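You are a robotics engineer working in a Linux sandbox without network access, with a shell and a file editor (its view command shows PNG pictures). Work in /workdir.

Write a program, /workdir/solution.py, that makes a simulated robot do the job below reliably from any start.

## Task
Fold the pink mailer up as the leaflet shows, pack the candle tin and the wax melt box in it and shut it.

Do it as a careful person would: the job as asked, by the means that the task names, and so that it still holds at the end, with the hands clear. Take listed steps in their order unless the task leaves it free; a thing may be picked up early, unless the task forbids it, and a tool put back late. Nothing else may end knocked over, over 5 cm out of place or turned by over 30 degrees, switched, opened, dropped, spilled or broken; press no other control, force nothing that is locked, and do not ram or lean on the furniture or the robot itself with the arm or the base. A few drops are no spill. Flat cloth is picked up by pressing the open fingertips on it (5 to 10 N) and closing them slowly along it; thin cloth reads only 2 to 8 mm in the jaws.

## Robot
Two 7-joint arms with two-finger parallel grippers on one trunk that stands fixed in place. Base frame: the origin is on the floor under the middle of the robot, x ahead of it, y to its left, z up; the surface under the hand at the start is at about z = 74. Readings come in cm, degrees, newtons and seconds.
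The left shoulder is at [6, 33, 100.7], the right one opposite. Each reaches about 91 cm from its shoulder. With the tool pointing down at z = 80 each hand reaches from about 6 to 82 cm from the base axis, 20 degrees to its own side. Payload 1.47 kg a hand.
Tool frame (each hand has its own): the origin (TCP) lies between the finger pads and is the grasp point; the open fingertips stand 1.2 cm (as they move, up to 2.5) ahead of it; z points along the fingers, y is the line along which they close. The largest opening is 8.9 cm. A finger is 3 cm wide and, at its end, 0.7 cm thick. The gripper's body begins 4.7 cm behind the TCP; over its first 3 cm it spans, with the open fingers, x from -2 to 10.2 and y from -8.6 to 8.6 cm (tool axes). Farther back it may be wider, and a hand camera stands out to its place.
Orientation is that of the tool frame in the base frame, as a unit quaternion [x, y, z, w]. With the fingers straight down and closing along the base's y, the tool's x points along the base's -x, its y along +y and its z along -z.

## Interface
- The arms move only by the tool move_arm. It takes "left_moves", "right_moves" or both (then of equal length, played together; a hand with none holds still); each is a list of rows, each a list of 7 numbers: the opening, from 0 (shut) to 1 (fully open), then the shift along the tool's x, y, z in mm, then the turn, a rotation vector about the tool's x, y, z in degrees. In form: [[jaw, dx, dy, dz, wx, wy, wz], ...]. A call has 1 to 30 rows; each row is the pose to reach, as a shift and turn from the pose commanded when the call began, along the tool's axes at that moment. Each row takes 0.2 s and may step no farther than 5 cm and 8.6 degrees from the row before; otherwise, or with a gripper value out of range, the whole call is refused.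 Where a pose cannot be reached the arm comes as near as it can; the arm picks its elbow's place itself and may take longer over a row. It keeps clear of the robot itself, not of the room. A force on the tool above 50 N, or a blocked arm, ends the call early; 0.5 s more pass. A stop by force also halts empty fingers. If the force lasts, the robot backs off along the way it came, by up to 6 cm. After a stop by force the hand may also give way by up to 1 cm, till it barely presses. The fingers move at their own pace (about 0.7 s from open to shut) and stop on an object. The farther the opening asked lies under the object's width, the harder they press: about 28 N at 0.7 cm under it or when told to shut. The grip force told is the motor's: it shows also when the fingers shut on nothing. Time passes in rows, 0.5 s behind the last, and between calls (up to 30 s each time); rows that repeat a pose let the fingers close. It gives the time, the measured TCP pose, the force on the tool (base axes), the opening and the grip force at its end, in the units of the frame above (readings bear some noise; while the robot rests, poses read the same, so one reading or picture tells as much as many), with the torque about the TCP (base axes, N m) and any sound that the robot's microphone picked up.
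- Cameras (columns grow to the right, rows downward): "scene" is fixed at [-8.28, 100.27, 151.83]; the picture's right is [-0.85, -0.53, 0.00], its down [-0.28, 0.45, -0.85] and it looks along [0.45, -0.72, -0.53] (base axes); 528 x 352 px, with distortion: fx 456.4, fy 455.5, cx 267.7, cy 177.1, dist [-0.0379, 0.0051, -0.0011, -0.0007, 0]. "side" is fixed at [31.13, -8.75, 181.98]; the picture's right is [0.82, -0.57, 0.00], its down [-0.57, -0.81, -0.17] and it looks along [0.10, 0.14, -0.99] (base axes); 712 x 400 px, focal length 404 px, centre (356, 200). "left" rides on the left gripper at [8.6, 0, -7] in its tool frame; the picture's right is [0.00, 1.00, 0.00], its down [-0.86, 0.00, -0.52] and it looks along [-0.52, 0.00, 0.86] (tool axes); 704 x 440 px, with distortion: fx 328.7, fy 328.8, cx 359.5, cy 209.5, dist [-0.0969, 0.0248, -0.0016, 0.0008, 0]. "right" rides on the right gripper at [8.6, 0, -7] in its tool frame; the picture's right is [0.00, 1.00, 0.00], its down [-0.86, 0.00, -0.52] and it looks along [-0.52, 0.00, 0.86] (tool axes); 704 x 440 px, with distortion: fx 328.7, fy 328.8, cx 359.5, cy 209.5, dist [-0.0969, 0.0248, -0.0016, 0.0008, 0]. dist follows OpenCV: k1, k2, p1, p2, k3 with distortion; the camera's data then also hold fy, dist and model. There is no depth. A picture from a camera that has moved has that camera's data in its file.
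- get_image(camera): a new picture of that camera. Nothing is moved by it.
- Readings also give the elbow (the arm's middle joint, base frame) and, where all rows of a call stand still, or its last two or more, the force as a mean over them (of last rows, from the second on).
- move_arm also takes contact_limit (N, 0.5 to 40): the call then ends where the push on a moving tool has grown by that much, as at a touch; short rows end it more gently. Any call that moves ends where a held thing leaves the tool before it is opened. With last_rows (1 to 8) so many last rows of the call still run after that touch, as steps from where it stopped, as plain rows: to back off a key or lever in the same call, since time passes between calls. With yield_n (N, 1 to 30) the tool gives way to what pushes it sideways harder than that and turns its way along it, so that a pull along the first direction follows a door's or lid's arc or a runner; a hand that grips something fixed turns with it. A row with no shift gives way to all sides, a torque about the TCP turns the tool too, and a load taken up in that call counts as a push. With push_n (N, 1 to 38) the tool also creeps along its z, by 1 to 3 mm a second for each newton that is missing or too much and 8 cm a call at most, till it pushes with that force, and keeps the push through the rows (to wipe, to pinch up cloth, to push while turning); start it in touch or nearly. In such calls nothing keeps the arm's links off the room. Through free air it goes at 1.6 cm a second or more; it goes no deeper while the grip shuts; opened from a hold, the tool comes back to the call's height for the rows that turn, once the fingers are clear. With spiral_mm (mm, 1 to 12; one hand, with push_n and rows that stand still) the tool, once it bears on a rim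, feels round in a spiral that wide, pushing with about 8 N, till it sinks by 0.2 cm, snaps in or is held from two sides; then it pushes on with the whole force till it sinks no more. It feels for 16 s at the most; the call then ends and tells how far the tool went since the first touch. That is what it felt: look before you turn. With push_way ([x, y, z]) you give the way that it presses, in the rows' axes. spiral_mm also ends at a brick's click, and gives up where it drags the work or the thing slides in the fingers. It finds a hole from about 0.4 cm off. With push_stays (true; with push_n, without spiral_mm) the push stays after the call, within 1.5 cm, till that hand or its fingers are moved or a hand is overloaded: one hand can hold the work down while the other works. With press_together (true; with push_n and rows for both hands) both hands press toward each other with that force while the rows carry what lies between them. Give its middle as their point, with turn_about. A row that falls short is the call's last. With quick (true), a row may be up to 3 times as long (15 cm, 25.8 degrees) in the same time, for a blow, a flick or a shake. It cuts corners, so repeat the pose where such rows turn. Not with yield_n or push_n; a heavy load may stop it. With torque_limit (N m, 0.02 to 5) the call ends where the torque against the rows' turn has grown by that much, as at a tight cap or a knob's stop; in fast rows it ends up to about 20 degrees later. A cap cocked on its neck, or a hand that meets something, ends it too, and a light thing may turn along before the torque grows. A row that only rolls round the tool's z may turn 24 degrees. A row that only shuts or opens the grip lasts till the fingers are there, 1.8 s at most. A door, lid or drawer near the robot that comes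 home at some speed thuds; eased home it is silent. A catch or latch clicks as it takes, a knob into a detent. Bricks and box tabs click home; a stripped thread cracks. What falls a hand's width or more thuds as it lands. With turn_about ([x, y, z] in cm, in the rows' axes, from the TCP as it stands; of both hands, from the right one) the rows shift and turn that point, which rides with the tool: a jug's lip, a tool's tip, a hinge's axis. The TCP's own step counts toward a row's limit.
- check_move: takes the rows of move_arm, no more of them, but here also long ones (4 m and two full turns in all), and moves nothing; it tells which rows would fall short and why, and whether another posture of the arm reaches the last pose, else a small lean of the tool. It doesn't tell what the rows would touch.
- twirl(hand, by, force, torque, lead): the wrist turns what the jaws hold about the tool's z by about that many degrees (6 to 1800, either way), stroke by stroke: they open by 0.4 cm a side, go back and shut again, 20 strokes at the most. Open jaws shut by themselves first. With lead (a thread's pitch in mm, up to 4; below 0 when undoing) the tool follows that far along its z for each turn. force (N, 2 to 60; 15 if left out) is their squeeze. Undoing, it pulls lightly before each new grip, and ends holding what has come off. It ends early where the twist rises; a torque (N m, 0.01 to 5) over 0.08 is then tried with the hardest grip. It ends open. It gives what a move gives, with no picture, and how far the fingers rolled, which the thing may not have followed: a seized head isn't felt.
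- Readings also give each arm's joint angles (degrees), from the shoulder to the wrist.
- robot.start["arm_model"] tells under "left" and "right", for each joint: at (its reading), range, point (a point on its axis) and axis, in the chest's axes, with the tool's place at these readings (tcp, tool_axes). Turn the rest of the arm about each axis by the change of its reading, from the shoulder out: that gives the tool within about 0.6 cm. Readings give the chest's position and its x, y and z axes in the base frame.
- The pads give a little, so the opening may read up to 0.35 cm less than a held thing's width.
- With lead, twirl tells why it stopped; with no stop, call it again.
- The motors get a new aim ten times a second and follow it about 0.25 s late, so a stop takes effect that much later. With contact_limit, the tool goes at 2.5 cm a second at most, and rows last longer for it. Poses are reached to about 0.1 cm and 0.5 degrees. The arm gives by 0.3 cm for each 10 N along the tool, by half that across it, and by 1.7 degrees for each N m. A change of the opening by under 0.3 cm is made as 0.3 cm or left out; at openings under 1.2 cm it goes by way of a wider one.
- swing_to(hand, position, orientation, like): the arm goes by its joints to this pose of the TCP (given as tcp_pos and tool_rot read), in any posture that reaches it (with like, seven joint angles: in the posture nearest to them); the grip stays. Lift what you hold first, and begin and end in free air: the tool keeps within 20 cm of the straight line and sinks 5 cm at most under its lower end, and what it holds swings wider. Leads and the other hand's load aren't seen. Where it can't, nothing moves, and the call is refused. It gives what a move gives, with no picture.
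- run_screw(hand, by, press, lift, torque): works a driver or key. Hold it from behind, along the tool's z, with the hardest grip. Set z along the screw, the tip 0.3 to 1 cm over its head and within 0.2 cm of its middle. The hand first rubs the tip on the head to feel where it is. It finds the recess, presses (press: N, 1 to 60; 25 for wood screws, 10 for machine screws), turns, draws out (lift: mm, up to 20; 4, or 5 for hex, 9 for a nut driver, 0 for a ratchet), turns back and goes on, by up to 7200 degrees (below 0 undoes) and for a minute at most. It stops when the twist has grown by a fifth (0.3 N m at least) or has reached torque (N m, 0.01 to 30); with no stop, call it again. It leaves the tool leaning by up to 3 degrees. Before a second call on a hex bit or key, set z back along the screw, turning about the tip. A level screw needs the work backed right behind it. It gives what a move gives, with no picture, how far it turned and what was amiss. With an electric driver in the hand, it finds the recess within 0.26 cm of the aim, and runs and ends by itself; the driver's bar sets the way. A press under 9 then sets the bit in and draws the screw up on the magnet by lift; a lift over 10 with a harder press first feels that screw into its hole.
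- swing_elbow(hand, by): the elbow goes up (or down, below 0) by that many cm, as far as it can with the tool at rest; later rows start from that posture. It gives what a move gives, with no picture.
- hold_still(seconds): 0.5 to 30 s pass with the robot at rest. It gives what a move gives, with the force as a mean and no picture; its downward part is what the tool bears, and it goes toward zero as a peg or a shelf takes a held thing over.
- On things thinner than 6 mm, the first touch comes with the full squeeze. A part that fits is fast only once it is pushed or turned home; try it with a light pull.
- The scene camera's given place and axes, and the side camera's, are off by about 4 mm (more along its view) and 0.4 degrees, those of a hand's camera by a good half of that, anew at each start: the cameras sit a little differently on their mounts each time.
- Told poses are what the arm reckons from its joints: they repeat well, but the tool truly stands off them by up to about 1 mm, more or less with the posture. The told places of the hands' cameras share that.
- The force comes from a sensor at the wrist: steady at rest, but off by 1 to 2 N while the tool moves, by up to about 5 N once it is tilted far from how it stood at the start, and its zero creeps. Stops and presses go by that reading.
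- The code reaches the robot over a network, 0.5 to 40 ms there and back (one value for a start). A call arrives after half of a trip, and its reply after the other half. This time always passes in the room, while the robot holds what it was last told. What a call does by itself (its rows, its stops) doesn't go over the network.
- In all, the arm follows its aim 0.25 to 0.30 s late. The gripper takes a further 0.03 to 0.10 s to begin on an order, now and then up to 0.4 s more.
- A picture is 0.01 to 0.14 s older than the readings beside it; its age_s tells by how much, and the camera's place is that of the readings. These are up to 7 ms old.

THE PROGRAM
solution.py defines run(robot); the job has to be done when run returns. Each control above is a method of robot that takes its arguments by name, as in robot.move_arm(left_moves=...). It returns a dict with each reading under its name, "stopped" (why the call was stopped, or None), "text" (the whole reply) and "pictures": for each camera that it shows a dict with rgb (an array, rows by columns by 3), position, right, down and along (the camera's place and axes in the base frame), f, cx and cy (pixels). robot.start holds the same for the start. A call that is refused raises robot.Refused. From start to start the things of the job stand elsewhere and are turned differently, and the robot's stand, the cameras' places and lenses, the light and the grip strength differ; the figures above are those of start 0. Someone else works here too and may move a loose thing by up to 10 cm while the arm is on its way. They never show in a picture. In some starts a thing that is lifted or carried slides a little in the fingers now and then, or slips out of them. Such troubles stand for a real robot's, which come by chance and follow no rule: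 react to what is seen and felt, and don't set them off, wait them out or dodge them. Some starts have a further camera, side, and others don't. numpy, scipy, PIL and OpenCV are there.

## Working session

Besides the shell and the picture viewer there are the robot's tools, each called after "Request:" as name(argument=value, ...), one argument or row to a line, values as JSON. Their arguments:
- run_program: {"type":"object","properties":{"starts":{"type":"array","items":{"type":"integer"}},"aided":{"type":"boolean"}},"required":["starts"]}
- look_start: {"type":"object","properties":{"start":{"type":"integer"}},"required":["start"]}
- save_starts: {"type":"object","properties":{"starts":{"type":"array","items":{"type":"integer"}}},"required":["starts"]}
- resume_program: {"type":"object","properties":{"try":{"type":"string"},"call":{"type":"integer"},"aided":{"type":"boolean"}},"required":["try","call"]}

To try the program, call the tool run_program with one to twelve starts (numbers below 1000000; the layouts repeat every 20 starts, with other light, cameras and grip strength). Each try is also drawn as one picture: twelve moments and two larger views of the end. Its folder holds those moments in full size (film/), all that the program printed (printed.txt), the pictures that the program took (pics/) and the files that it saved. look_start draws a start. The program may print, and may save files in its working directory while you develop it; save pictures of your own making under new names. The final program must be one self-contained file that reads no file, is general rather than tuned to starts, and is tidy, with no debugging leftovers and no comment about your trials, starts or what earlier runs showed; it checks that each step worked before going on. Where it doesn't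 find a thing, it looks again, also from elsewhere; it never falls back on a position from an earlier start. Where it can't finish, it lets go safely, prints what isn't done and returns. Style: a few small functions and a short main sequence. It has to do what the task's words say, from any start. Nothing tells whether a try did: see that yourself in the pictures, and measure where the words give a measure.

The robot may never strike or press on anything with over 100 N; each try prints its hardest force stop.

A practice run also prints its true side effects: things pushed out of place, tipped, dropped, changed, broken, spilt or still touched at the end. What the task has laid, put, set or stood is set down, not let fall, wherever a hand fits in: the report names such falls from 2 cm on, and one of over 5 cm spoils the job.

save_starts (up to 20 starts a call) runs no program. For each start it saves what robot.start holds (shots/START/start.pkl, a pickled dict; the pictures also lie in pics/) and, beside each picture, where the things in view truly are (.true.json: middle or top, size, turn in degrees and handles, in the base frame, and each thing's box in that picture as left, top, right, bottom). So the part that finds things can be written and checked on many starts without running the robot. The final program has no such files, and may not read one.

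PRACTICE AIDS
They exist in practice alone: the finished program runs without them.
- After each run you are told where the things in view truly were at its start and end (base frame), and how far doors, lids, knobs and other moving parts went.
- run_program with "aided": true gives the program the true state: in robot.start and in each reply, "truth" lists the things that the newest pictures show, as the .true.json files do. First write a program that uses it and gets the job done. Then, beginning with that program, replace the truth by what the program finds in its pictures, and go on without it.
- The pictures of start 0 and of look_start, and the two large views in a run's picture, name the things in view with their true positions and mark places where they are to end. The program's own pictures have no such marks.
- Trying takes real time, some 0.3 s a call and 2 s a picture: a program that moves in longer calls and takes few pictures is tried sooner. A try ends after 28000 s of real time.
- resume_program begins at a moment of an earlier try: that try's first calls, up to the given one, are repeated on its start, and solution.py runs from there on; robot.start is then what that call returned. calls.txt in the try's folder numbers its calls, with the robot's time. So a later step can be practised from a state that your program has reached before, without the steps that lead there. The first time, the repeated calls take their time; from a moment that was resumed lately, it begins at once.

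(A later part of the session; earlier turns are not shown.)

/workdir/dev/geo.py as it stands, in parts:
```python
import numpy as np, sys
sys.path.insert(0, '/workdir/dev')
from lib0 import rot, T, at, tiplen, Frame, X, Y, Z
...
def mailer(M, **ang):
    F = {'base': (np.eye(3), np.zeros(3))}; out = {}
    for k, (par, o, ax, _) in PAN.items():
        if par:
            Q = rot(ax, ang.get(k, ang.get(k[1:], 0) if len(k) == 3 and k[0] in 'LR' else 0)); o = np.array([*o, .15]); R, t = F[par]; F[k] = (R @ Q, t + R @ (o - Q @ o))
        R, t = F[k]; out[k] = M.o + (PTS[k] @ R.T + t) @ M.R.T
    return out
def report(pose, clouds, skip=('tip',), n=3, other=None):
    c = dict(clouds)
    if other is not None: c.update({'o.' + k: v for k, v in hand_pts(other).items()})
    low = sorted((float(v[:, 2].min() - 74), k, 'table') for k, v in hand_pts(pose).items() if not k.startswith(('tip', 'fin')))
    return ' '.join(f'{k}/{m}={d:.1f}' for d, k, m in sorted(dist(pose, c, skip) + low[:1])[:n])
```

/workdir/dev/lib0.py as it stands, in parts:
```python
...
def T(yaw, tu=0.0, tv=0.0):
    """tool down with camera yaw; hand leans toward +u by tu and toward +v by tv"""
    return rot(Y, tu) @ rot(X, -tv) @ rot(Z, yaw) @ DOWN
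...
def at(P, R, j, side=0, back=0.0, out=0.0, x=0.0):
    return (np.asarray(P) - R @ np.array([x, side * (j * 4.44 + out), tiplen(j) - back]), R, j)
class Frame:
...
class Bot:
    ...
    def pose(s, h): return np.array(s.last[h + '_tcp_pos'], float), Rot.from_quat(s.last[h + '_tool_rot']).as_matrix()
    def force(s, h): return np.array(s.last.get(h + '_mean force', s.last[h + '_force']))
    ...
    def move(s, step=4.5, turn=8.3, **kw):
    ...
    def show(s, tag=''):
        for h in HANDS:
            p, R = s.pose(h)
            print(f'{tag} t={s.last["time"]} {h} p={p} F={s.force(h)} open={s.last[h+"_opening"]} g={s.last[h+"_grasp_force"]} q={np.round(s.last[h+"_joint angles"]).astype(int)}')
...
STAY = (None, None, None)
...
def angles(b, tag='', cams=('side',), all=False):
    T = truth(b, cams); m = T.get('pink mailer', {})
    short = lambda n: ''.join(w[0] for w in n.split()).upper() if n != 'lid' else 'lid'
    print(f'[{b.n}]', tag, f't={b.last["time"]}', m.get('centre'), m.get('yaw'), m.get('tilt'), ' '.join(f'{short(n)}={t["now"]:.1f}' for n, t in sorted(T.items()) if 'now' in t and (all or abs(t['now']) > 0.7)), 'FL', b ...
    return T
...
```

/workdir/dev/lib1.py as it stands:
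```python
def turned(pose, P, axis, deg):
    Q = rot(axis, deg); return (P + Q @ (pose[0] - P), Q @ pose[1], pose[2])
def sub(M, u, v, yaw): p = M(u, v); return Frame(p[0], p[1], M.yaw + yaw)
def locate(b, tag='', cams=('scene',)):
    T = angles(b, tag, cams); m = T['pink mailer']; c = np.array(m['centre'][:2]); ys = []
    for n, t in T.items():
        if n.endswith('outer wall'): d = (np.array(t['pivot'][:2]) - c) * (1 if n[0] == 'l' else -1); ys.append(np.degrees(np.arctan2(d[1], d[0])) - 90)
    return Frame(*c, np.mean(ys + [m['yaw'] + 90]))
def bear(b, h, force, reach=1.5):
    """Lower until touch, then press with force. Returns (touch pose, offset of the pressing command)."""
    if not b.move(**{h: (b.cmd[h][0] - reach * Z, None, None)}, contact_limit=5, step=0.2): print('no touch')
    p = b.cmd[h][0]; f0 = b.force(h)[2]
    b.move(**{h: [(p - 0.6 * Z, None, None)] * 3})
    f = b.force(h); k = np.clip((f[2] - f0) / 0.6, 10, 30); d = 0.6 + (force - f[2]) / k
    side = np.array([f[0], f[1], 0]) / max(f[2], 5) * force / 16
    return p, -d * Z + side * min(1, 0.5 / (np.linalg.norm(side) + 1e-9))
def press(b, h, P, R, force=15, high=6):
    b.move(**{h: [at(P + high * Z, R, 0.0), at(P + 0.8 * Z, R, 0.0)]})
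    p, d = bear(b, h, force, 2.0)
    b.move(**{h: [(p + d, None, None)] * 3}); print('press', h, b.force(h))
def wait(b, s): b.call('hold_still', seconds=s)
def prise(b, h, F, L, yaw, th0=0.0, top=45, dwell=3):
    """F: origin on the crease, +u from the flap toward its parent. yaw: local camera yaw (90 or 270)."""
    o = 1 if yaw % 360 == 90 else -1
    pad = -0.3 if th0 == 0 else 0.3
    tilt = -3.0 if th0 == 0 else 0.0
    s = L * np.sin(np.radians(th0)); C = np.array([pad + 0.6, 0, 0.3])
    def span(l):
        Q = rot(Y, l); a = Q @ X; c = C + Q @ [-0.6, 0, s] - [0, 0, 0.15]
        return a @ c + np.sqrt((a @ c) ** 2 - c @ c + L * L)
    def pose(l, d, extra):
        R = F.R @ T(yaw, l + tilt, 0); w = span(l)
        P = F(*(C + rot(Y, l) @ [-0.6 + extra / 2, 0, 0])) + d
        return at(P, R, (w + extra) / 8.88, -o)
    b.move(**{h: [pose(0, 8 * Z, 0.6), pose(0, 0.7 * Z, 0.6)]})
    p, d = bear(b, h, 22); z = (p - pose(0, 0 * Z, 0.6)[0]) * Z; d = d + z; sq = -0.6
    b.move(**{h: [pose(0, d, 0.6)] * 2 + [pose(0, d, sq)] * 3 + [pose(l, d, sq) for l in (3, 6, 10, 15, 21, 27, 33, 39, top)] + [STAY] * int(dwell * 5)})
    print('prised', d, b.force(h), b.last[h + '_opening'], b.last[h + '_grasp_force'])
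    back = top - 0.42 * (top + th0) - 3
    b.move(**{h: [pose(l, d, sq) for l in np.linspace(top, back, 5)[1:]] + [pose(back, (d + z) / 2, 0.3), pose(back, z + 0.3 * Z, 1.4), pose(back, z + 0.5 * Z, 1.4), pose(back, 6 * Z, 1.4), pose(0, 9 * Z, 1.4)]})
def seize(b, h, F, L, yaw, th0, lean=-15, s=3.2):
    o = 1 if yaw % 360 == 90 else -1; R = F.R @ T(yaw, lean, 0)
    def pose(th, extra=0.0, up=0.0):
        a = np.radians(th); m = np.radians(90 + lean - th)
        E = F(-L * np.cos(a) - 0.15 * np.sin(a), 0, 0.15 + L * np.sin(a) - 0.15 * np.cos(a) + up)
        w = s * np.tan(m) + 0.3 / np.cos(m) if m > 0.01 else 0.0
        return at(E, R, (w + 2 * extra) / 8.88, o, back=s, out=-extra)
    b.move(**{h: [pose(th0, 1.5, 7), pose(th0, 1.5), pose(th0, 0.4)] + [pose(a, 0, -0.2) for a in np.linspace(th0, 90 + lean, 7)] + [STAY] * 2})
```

```bash
cd /workdir && python3 - <<'EOF'
s=open('dev/lib1.py').read()
a=s.index("    p, d = bear(b, h, 22)"); c=s.index("def seize(")
s=s[:a]+'''    p, d = bear(b, h, 23); z = (p - pose(0, 0 * Z, 0.6)[0]) * Z; d = d + z; sq = -0.6; e = F.R @ X
    b.move(**{h: [pose(0, d, 0.6)] * 2 + [pose(0, d, sq)] * 3 + [pose(0, d + 0.3 * e, sq)]})
    b.move(**{h: [pose(l, d + e * min(0.7, 0.3 + l / 50), sq) for l in [*np.arange(1.5, 24, 1.5), *np.linspace(24, top, 8)]] + [STAY] * 2})
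    print('prised', d, b.force(h), b.last[h + '_opening'], b.last[h + '_grasp_force'])
    wait(b, dwell)
    back = top - 0.42 * (top + th0) - 3
    b.move(**{h: [pose(l, d + 0.4 * e, sq) for l in np.linspace(top, back, 5)[1:]] + [pose(back, (d + z) / 2, 0.3), pose(back, z + 0.3 * Z, 1.4), pose(back, z + 0.5 * Z, 1.4), pose(back, 6 * Z, 1.4), pose(0, 9 * Z, 1.4)]})
'''+s[c:]
s=s.replace("pad = -0.3 if","pad = -0.15 if")
open('dev/lib1.py','w').write(s)
EOF
cat > dev/e1.py <<'EOF'
def run(robot):
    b = Bot(robot); M = locate(b, 'start')
    prise(b, 'left', sub(M, 23.51, 0, 180), 6.24, 270); M = locate(b, 'tuck1', ('scene', 'left'))
    prise(b, 'left', sub(M, 23.51, 0, 180), 6.24, 270, 20); M = locate(b, 'tuck2', ('scene', 'left'))
    seize(b, 'left', sub(M, 23.51, 0, 180), 6.24, 270, 36); M = locate(b, 'seized', ('scene', 'left')); b.show()
EOF
cat dev/lib0.py dev/lib1.py dev/e1.py > solution.py
```

```text
(no output)
```

Request:
resume_program(
  try="021_start9",
  call=5,
  aided=true,
)

```text
start 9: the program ran to its end; ended at 58 s after 22 calls; force stops 0; side effects: mailer flap is still touched; picture: runs/025_start9/film.png
truly, at the start (base frame, cm): pink mailer middle [39.6, 17.5, 74.1], turned -87.0 degrees; candle tin middle [43.9, -16.3, 75.3], turned 21.0 degrees; pink mailer inside top [40.0, 17.5, 74.3], turned -87.0 degrees; wax melt box middle [65.0, -4.6, 75.0], turned -135.0 degrees; pink mailer right inner wall middle [40.7, -2.8, 74.1], turned to 0.0 degrees (shut 90.0, open 0.0); pink mailer left outer wall middle [38.9, 30.2, 74.1], turned to -0.0 degrees (shut 90.0, open 0.0); pink mailer right wall top middle [40.5, 0.9, 74.1], turned to 0.0 degrees (shut 90.0, open 0.0); pink mailer left wall top middle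 [38.7, 34.0, 74.1], turned to 0.0 degrees (shut 90.0, open 0.0); red pillar candle middle [35.9, -34.0, 77.5], turned 90.0 degrees; pink mailer left front ear middle [30.0, 28.5, 74.1], turned to -0.0 degrees (shut 90.0, open 0.0); pink mailer left back ear middle [47.9, 29.5, 74.1], turned to 0.0 degrees (shut 90.0, open 0.0); pink mailer front wall middle [30.5, 17.0, 74.1], turned to 0.0 degrees (shut 90.0, open 0.0); pink mailer back wall middle [48.7, 18.0, 74.1], turned to -0.0 degrees (shut 90.0, open 0.0); pink mailer left inner wall middle [38.5, 37.7, 74.1], turned to 0.0 degrees (shut 90.0, open 0.0); pink mailer right outer wall middle [40.3, 4.7, 74.1], turned to -0.0 degrees (shut 90.0, open 0.0); pink mailer right back ear middle [49.2, 6.5, 74.1], turned to 0.0 degrees (shut 90.0, open 0.0)
truly, at the end (base frame, cm): pink mailer middle [38.4, 17.6, 74.2], turned -87.0 degrees; candle tin middle [43.9, -16.3, 75.3], turned 21.0 degrees; pink mailer inside top [38.8, 17.7, 74.3], turned -87.0 degrees; wax melt box middle [65.0, -4.6, 75.0], turned -135.0 degrees; pink mailer tuck flap middle [62.7, 19.0, 77.1], turned to 74.5 degrees (shut 90.0, open 0.0); pink mailer lid middle [56.4, 18.6, 74.1], turned to 0.0 degrees (shut 90.0, open 0.0); pink mailer left lid wing middle [55.8, 29.4, 74.2], turned to 0.1 degrees (shut 90.0, open 0.0); pink mailer right lid wing middle [57.0, 7.9, 74.2], turned to 0.1 degrees (shut 90.0, open 0.0); pink mailer back wall middle [47.5, 18.2, 74.2], turned to -0.0 degrees (shut 90.0, open 0.0); leaflet middle [83.4, 17.1, 87.3], turned -93.0 degrees; pink mailer left back ear middle [46.7, 29.6, 74.2], turned to 0.0 degrees (shut 90.0, open 0.0); pink mailer right back ear middle [48.0, 6.7, 74.2], turned to 0.0 degrees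 (shut 90.0, open 0.0); pink mailer left outer wall middle [37.7, 30.4, 74.2], turned to 0.0 degrees (shut 90.0, open 0.0); pink mailer right outer wall middle [39.1, 4.9, 74.2], turned to 0.0 degrees (shut 90.0, open 0.0); pink mailer left wall top middle [37.5, 34.2, 74.2], turned to -0.0 degrees (shut 90.0, open 0.0); pink mailer right wall top middle [39.3, 1.1, 74.2], turned to -0.0 degrees (shut 90.0, open 0.0)
truly, parts that move: pink mailer right inner wall turns from 90 (shut) to 0 (open) degrees: 0 at the start, 0 to 0 on the way, -0 at the end; pink mailer left outer wall turns from 90 (shut) to 0 (open) degrees: -0 at the start, -0 to 0.1 on the way, 0 at the end; pink mailer right wall top turns from 90 (shut) to 0 (open) degrees: 0 at the start, 0 to 0 on the way, -0 at the end; pink mailer left wall top turns from 90 (shut) to 0 (open) degrees: 0 at the start, 0 to 0 on the way, -0 at the end; pink mailer left front ear turns from 90 (shut) to 0 (open) degrees: -0 at the start, -0 to -0 on the way, 0 at the end; pink mailer left back ear turns from 90 (shut) to 0 (open) degrees: 0 at the start, 0 to 0 on the way, 0 at the end; pink mailer front wall turns from 90 (shut) to 0 (open) degrees: 0 at the start, 0 to 43.5 on the way, 20.9 at the end; pink mailer back wall turns from 90 (shut) to 0 (open) degrees: -0 at the start, -0.1 to -0 on the way, -0 at the end
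[1] start t=14.9 [39.6, 17.5, 74.2] -87.0 0 FW=20.9 FL [-0.5  0.1  0.1] FR [-0.3 -0.6 -0.2]
  # 3 stopped in row 8 (left hand): touch
prised [-0.24  0.19 -1.88] [ 6.62 -0.36 22.45] 5.6 14.5
[10] tuck1 t=35.7 [39.0, 17.6, 74.2] -87.0 0 TF=18.4 FL [-0.5 -0.1 -0.3] FR [-0.1  0.   0.1]
  # 12 stopped in row 7 (left hand): touch
prised [-0.44  0.13 -1.95] [ 8.32 -1.07 24.35] 5.25 12.5
[19] tuck2 t=54.7 [38.2, 17.7, 74.2] -87.0 0 TF=28.9 FL [-0.3  0.2  0.1] FR [0.1 0.  0.2]
[22] seized t=58.2 [38.4, 17.6, 74.2] -87.0 0 TF=74.5 FL [ 0.84 -0.57  3.16] FR [0.48 0.08 0.33]
 t=58.2 left p=[63.3  19.15 79.37] F=[ 0.84 -0.57  3.16] open=0.29 g=18.5 q=[ 25  48 -19  76  18  73 -84]
 t=58.2 right p=[ 43.99 -14.27 105.32] F=[0.48 0.08 0.33] open=8.9 g=0.2 q=[  83  -18  -50  114  -14   78 -142]
```

```bash
cd /workdir && tail -3 runs/025_start9/calls.txt; cat > /tmp/t.py <<'EOF'
import sys; sys.path.insert(0,'/workdir/dev')
from geo import *
M = Frame(38.4, 17.6, 3)
def chain(b,l,a):
    e=lambda t: np.array([np.cos(np.radians(t)),0,np.sin(np.radians(t))])
    H2=np.array([5.65,0,.15])+6.9*e(b)+10.96*e(b+l)
    return at(M(*(H2+3.3*e(a))), M.R@T(90,90-a,0),0)
for hp in [((-1.5,-3),(-18,-20)),((-1.5,-5),(-15,-25)),((-2,-5),(-20,-25))]:
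  H = at(M(*hp[0],.3), M.R@T(0,*hp[1]), 0); print(hp)
  for b,l,a in ((90,0,75),(110,0,75),(120,-35,75),(140,-60,75)):
    c=mailer(M,FW=21,BW=b,lid=l,TF=a-b-l)
    print('  ',b,l, report(chain(b,l,a), {}, other=H,n=1), '| holder', report(H, {k:v for k,v in c.items() if k!='base'}, skip=()))
EOF
python3 /tmp/t.py
```

```text
25 58.2 s move_arm
26 58.2 s get_image
27 58.3 s get_image
((-1.5, -3), (-18, -20))
   90 0 fin1/o.wrist=9.9 | holder cam/FW=2.0 fin1/FW=2.4 fin-1/FW=2.4
   110 0 fin1/o.wrist=5.0 | holder back/lid=0.6 back/RLW=0.6 back/TF=1.9
   120 -35 fin1/o.wrist=7.7 | holder back/lid=1.5 back/RLW=1.6 cam/FW=2.0
   140 -60 fin1/o.flange=6.7 | holder back/lid=0.4 back/RLW=0.4 palm/RLW=1.4
((-1.5, -5), (-15, -25))
   90 0 fin1/o.wrist=11.2 | holder cam/RFE=2.2 mid-1/ROW=2.2 cam/FW=2.3
   110 0 cam/o.wrist=5.5 | holder back/RLW=-0.1 back/lid=0.2 flange/lid=1.6
   120 -35 cam/o.wrist=8.9 | holder back/RLW=0.8 back/lid=1.2 cam/RFE=2.2
   140 -60 cam/o.wrist=7.5 | holder back/RLW=-0.2 back/lid=0.2 palm/RLW=1.2
((-2, -5), (-20, -25))
   90 0 fin1/o.palm2=12.8 | holder cam/RFE=1.6 cam/FW=1.7 fin-1/FW=1.9
   110 0 cam/o.wrist=8.1 | holder back/lid=1.5 back/RLW=1.5 cam/RFE=1.6
   120 -35 fin1/o.palm2=10.5 | holder cam/RFE=1.6 cam/FW=1.7 fin-1/FW=1.9
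   140 -60 fin1/o.palm2=9.0 | holder back/RLW=1.0 back/lid=1.5 cam/RFE=1.6
```

```bash
cd /workdir && cat > dev/e1.py <<'EOF'
def run(robot):
    b = Bot(robot); M = Frame(38.4, 17.6, 3); b.jaw['left'] = 0.0
    g = (*b.cmd['left'], 0.0)
    def e(t): return np.array([np.cos(np.radians(t)), 0, np.sin(np.radians(t))])
    def ch(bb, l, a=75, short=0.0):
        H2 = np.array([5.65, 0, .15]) + 6.9 * e(bb) + 10.96 * e(bb + l) - short * e(bb + l / 2)
        q = turned(g, M(23.51, 0, .15), -M.R @ Y, a - 75); return (q[0] + M(*H2) - M(23.51, 0, .15), q[1], 0.0)
    def st(tag): angles(b, tag, ('scene',))
    press(b, 'right', M(-2, -4, .3), M.R @ T(0, -20, -22), 16)
    b.move(left=[ch(a, 0, 75, 0.1) for a in range(5, 46, 5)] + [STAY] * 2); st('45')
    b.move(left=[ch(a, 0, 75, 0.1) for a in range(50, 91, 5)] + [STAY] * 2); st('90')
    b.move(left=[ch(a, 0, 75, 0.1) for a in range(95, 111, 5)] + [STAY] * 2); wait(b, 4); st('110')
    b.move(left=[ch(a, 0, 75, 0.1) for a in range(105, 49, -5)] + [STAY] * 2); st('50')
    for bb, l in ((60, -15), (70, -30), (80, -42), (95, -55)):
        b.move(left=[ch(bb, l)] * 3, step=1); st(f'{bb} {l}')
EOF
cat dev/lib0.py dev/lib1.py dev/e1.py > solution.py
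```

```text
(no output)
```

Request:
resume_program(
  try="025_start9",
  call=25,
  aided=true,
)

```text
start 9: the program ran to its end; ended at 86 s after 21 calls; force stops 0; side effects: mailer is still touched; mailer flap is still touched; picture: runs/026_start9/film.png
truly, at the start (base frame, cm): pink mailer middle [39.6, 17.5, 74.1], turned -87.0 degrees; candle tin middle [43.9, -16.3, 75.3], turned 21.0 degrees; pink mailer inside top [40.0, 17.5, 74.3], turned -87.0 degrees; wax melt box middle [65.0, -4.6, 75.0], turned -135.0 degrees; pink mailer right inner wall middle [40.7, -2.8, 74.1], turned to 0.0 degrees (shut 90.0, open 0.0); pink mailer left outer wall middle [38.9, 30.2, 74.1], turned to -0.0 degrees (shut 90.0, open 0.0); pink mailer right wall top middle [40.5, 0.9, 74.1], turned to 0.0 degrees (shut 90.0, open 0.0); pink mailer left wall top middle [38.7, 34.0, 74.1], turned to 0.0 degrees (shut 90.0, open 0.0); red pillar candle middle [35.9, -34.0, 77.5], turned 90.0 degrees; pink mailer left front ear middle [30.0, 28.5, 74.1], turned to -0.0 degrees (shut 90.0, open 0.0); pink mailer left back ear middle [47.9, 29.5, 74.1], turned to 0.0 degrees (shut 90.0, open 0.0); pink mailer front wall middle [30.5, 17.0, 74.1], turned to 0.0 degrees (shut 90.0, open 0.0); pink mailer back wall middle [48.7, 18.0, 74.1], turned to -0.0 degrees (shut 90.0, open 0.0); pink mailer left inner wall middle [38.5, 37.7, 74.1], turned to 0.0 degrees (shut 90.0, open 0.0); pink mailer right outer wall middle [40.3, 4.7, 74.1], turned to -0.0 degrees (shut 90.0, open 0.0); pink mailer right back ear middle [49.2, 6.5, 74.1], turned to 0.0 degrees (shut 90.0, open 0.0)
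truly, at the end (base frame, cm): pink mailer middle [38.4, 17.7, 74.1], turned -87.0 degrees; candle tin middle [43.9, -16.3, 75.3], turned 21.0 degrees; pink mailer inside top [38.8, 17.7, 74.3], turned -87.0 degrees; wax melt box middle [65.0, -4.6, 75.0], turned -135.0 degrees; pink mailer tuck flap middle [52.7, 18.5, 91.4], turned to -3.2 degrees (shut 90.0, open 0.0); pink mailer front wall middle [29.5, 17.2, 75.4], turned to 20.7 degrees (shut 90.0, open 0.0); pink mailer right outer wall middle [39.1, 4.9, 74.2], turned to 0.0 degrees (shut 90.0, open 0.0); pink mailer right front ear middle [30.3, 5.7, 75.3], turned to -0.0 degrees (shut 90.0, open 0.0); pink mailer lid middle [51.0, 18.4, 83.0], turned to 48.9 degrees (shut 90.0, open 0.0); pink mailer right wall top middle [39.3, 1.1, 74.2], turned to -0.0 degrees (shut 90.0, open 0.0); pink mailer back wall middle [47.0, 18.2, 75.9], turned to 30.3 degrees (shut 90.0, open 0.0); pink mailer right back ear middle [47.5, 6.7, 75.8], turned to 0.0 degrees (shut 90.0, open 0.0); pink mailer left lid wing middle [50.4, 29.1, 83.0], turned to 0.1 degrees (shut 90.0, open 0.0); pink mailer right lid wing middle [51.6, 7.6, 83.0], turned to 0.1 degrees (shut 90.0, open 0.0); pink mailer right inner wall middle [39.5, -2.6, 74.2], turned to -0.0 degrees (shut 90.0, open 0.0); pink mailer left front ear middle [29.0, 28.7, 75.3], turned to 0.0 degrees (shut 90.0, open 0.0)
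truly, parts that move: pink mailer right inner wall turns from 90 (shut) to 0 (open) degrees: 0 at the start, 0 to 0 on the way, -0 at the end; pink mailer left outer wall turns from 90 (shut) to 0 (open) degrees: -0 at the start, -0 to 0.1 on the way, 0 at the end; pink mailer right wall top turns from 90 (shut) to 0 (open) degrees: 0 at the start, 0 to 0 on the way, -0 at the end; pink mailer left wall top turns from 90 (shut) to 0 (open) degrees: 0 at the start, 0 to 0 on the way, -0 at the end; pink mailer left front ear turns from 90 (shut) to 0 (open) degrees: -0 at the start, -0 to -0 on the way, 0 at the end; pink mailer left back ear turns from 90 (shut) to 0 (open) degrees: 0 at the start, 0 to 0 on the way, 0 at the end; pink mailer front wall turns from 90 (shut) to 0 (open) degrees: 0 at the start, 0 to 43.5 on the way, 20.7 at the end; pink mailer back wall turns from 90 (shut) to 0 (open) degrees: -0 at the start, -0.1 to 106.5 on the way, 30.3 at the end
  # 2 stopped in row 5 (right hand): touch
press right [-0.81 -1.47 15.22]
[6] 45 t=67.7 [38.4, 17.7, 74.2] -87.0 0 BW=38.3 FW=20.7 lid=10.7 TF=26.8 FL [ 1.25 -0.02 -1.08] FR [-0.6  -1.44 15.42]
[8] 90 t=70.5 [38.4, 17.7, 74.1] -87.0 0 BW=84.8 FW=20.7 lid=8.5 TF=-17.4 FL [ 1.55 -0.91  3.03] FR [-0.5  -1.3  15.32]
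[11] 110 t=76.9 [38.4, 17.7, 74.1] -87.0 0 BW=106.5 FW=20.7 lid=5.8 TF=-36.9 FL [-0.03 -1.05  5.  ] FR [-0.49 -1.12 15.21]
[13] 50 t=80.4 [38.4, 17.7, 74.1] -87.0 0 BW=48.1 FW=20.7 lid=3.5 TF=23.3 FL [2.   0.03 3.28] FR [-0.61 -1.09 15.29]
[15] 60 -15 t=81.6 [38.4, 17.7, 74.1] -87.0 0 BW=48.8 FW=20.7 lid=3.5 TF=22.8 FL [2.5  0.13 3.62] FR [-0.56 -1.13 15.25]
[17] 70 -30 t=82.9 [38.4, 17.7, 74.1] -87.0 0 BW=49.4 FW=20.7 lid=3.5 TF=22.9 FL [5.16 0.27 7.23] FR [-0.57 -1.06 15.22]
[19] 80 -42 t=84.1 [38.4, 17.7, 74.1] -87.0 0 BW=51.7 FW=20.7 lid=3.6 TF=21.5 FL [ 8.77 -0.18 12.22] FR [-0.58 -1.01 15.13]
[21] 95 -55 t=85.8 [38.4, 17.7, 74.1] -87.0 0 BW=30.3 FW=20.7 lid=48.9 TF=-3.2 FL [ 5.84  0.12 10.57] FR [-0.55 -1.09 15.2 ]
```

```bash
cd /workdir && sed -n 26,31p runs/026_start9/calls.txt; python3 - <<'EOF'
s=open('dev/e1.py').read()
i=s.index("    press(b, 'right'")
s=s[:i]+'''    b.move(left=[ch(a, 0, 75 + a / 3, 0.1) for a in range(6, 61, 6)] + [STAY] * 12); st('60')
    b.move(left=[ch(a, 0, 65 + a / 2, 0.1) for a in range(54, 11, -6)] + [ch(10, -8, 65), ch(12, -15, 65), STAY]); st('down')
    b.move(left=[ch(18, -25, 65), ch(25, -35, 65), ch(35, -45, 65), STAY]); st('tent')
    b.move(left=[ch(a, -45 - (a - 35) / 7, 75) for a in range(43, 100, 8)] + [STAY]); st('99')
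    b.move(left=[ch(a, -45 - (a - 35) / 7, 75) for a in range(106, 128, 7)] + [STAY] * 2); st('127')
    for a in (135, 142, 150):
        b.move(left=[ch(a, -60, 75)] * 3); st(f'{a}')
    wait(b, 6); st('w')
    b.move(left=[ch(a, -60 + (150 - a) * 0.4, 75) for a in range(140, 80, -8)] + [STAY]); st('84')
    b.move(left=[(None, None, 0.6)] * 3); st('rel')
    b.move(left=[(b.cmd['left'][0] + 10 * Z, None, 0.6)]); st('up')
'''
open('dev/e1.py','w').write(s)
EOF
cat dev/lib0.py dev/lib1.py dev/e1.py > solution.py
```

```text
26 61.0 s move_arm
27 62.5 s move_arm
28 63.7 s move_arm
29 64.9 s move_arm
30 67.7 s move_arm
31 67.7 s get_image
```

Request:
resume_program(
  try="026_start9",
  call=29,
  aided=true,
)

```text
start 9: the program ran to its end; ended at 95 s after 24 calls; force stops 0; side effects: mailer is still touched; picture: runs/027_start9/film.png
truly, at the start (base frame, cm): pink mailer middle [39.6, 17.5, 74.1], turned -87.0 degrees; candle tin middle [43.9, -16.3, 75.3], turned 21.0 degrees; pink mailer inside top [40.0, 17.5, 74.3], turned -87.0 degrees; wax melt box middle [65.0, -4.6, 75.0], turned -135.0 degrees; pink mailer right inner wall middle [40.7, -2.8, 74.1], turned to 0.0 degrees (shut 90.0, open 0.0); pink mailer left outer wall middle [38.9, 30.2, 74.1], turned to -0.0 degrees (shut 90.0, open 0.0); pink mailer right wall top middle [40.5, 0.9, 74.1], turned to 0.0 degrees (shut 90.0, open 0.0); pink mailer left wall top middle [38.7, 34.0, 74.1], turned to 0.0 degrees (shut 90.0, open 0.0); red pillar candle middle [35.9, -34.0, 77.5], turned 90.0 degrees; pink mailer left front ear middle [30.0, 28.5, 74.1], turned to -0.0 degrees (shut 90.0, open 0.0); pink mailer left back ear middle [47.9, 29.5, 74.1], turned to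 0.0 degrees (shut 90.0, open 0.0); pink mailer front wall middle [30.5, 17.0, 74.1], turned to 0.0 degrees (shut 90.0, open 0.0); pink mailer back wall middle [48.7, 18.0, 74.1], turned to -0.0 degrees (shut 90.0, open 0.0); pink mailer left inner wall middle [38.5, 37.7, 74.1], turned to 0.0 degrees (shut 90.0, open 0.0); pink mailer right outer wall middle [40.3, 4.7, 74.1], turned to -0.0 degrees (shut 90.0, open 0.0); pink mailer right back ear middle [49.2, 6.5, 74.1], turned to 0.0 degrees (shut 90.0, open 0.0)
truly, at the end (base frame, cm): pink mailer middle [38.0, 17.7, 74.1], turned -87.0 degrees; candle tin middle [43.9, -16.3, 75.3], turned 21.0 degrees; pink mailer inside top [38.4, 17.7, 74.3], turned -87.0 degrees; wax melt box middle [65.0, -4.6, 75.0], turned -135.0 degrees; pink mailer front wall middle [29.2, 17.2, 75.4], turned to 20.7 degrees (shut 90.0, open 0.0); pink mailer right outer wall middle [38.7, 4.9, 74.2], turned to 0.0 degrees (shut 90.0, open 0.0); pink mailer right front ear middle [29.9, 5.7, 75.3], turned to -0.0 degrees (shut 90.0, open 0.0); pink mailer back wall middle [46.5, 18.2, 76.2], turned to 36.0 degrees (shut 90.0, open 0.0); pink mailer right wall top middle [38.9, 1.1, 74.2], turned to -0.0 degrees (shut 90.0, open 0.0); pink mailer right back ear middle [47.0, 6.7, 76.1], turned to 0.0 degrees (shut 90.0, open 0.0); pink mailer tuck flap middle [55.1, 18.6, 90.9], turned to -15.3 degrees (shut 90.0, open 0.0); pink mailer right inner wall middle [39.1, -2.6, 74.2], turned to -0.0 degrees (shut 90.0, open 0.0); pink mailer left front ear middle [28.7, 28.7, 75.3], turned to 0.0 degrees (shut 90.0, open 0.0); pink mailer lid middle [51.3, 18.4, 83.3], turned to 32.6 degrees (shut 90.0, open 0.0); pink mailer right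 lid wing middle [51.8, 7.7, 83.3], turned to 0.1 degrees (shut 90.0, open 0.0); pink mailer left outer wall middle [37.4, 30.5, 74.2], turned to 0.0 degrees (shut 90.0, open 0.0)
truly, parts that move: pink mailer right inner wall turns from 90 (shut) to 0 (open) degrees: 0 at the start, 0 to 0 on the way, -0 at the end; pink mailer left outer wall turns from 90 (shut) to 0 (open) degrees: -0 at the start, -0 to -0 on the way, 0 at the end; pink mailer right wall top turns from 90 (shut) to 0 (open) degrees: 0 at the start, 0 to 0 on the way, -0 at the end; pink mailer left wall top turns from 90 (shut) to 0 (open) degrees: 0 at the start, 0 to 0 on the way, -0 at the end; pink mailer left front ear turns from 90 (shut) to 0 (open) degrees: -0 at the start, -0 to -0 on the way, 0 at the end; pink mailer left back ear turns from 90 (shut) to 0 (open) degrees: 0 at the start, 0 to 0 on the way, 0 at the end; pink mailer front wall turns from 90 (shut) to 0 (open) degrees: 0 at the start, 0 to 20.7 on the way, 20.7 at the end; pink mailer back wall turns from 90 (shut) to 0 (open) degrees: -0 at the start, -0 to 72.2 on the way, 36 at the end
[2] 60 t=69.9 [38.3, 17.7, 74.1] -87.0 0 BW=53.5 FW=20.7 lid=10.0 TF=32.0 FL [ 1.23  0.72 -0.57] FR [-0.73 -1.22 15.41]
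[4] down t=72.7 [38.4, 17.7, 74.1] -87.0 0 BW=3.4 FW=20.7 lid=-1.0 TF=62.6 FL [4.3 0.3 1.1] FR [-0.7 -1.2 15.3]
[6] tent t=74.2 [38.0, 17.7, 74.1] -87.0 0 BW=8.1 FW=20.7 lid=-1.0 TF=60.3 FL [12.8  2.5  2.2] FR [-4.4 -2.5 16.3]
[8] 99 t=76.8 [37.9, 17.7, 74.1] -87.0 0 BW=35.1 FW=20.7 lid=45.3 TF=-4.2 FL [3.4 2.1 3.8] FR [-4.6 -2.7 16.7]
[10] 127 t=78.7 [37.9, 17.7, 74.1] -87.0 0 BW=53.1 FW=20.7 lid=57.1 TF=-34.3 FL [2.12 1.33 1.62] FR [-4.6  -2.66 16.58]
[12] 135 t=79.9 [37.9, 17.7, 74.1] -87.0 0 BW=58.2 FW=20.7 lid=59.4 TF=-41.5 FL [2.07 0.77 2.24] FR [-4.66 -2.53 16.56]
[14] 142 t=81.2 [37.9, 17.7, 74.1] -87.0 0 BW=64.5 FW=20.7 lid=60.5 TF=-48.9 FL [ 1.96 -0.65  2.01] FR [-4.52 -2.48 16.49]
[16] 150 t=82.4 [37.9, 17.7, 74.1] -87.0 0 BW=72.2 FW=20.7 lid=61.2 TF=-57.4 FL [ 1.55 -1.72  2.23] FR [-4.52 -2.29 16.35]
[18] w t=89.0 [37.9, 17.7, 74.1] -87.0 0 BW=72.2 FW=20.7 lid=61.2 TF=-57.6 FL [ 1.52 -1.88  2.49] FR [-4.34 -2.08 16.25]
[20] 84 t=91.4 [38.0, 17.7, 74.2] -87.0 0 BW=42.8 FW=20.7 lid=31.7 FL [-1.7 -0.4 -2.4] FR [-3.3 -1.8 15.8]
[22] rel t=93.3 [38.0, 17.7, 74.1] -87.0 0 BW=39.0 FW=20.7 lid=33.5 TF=-14.6 FL [-0.09 -0.04 -0.21] FR [-3.15 -1.58 15.71]
[24] up t=95.3 [38.0, 17.7, 74.1] -87.0 0 BW=36.0 FW=20.7 lid=32.6 TF=-15.3 FL [0.1 0.  0.1] FR [-3.1 -1.6 15.7]
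```

```bash
cd /workdir; ls; ls dev runs | head -80
```

```text
dev
pics
runs
shots
solution.py
start0
v
dev:
e1.py
geo.py
kin.py
lib0.py
lib1.py
vis.py

runs:
002_start0
003_start0
004_start9
005_start9
006_start9
007_start9
008_start9
009_start9
010_start9
011_start9
012_start9
013_start9
014_start9
015_start9
016_start9
017_start9
018_start9
019_start9
020_start9
021_start9
022_start9
023_start9
024_start9
025_start9
026_start9
027_start9
```

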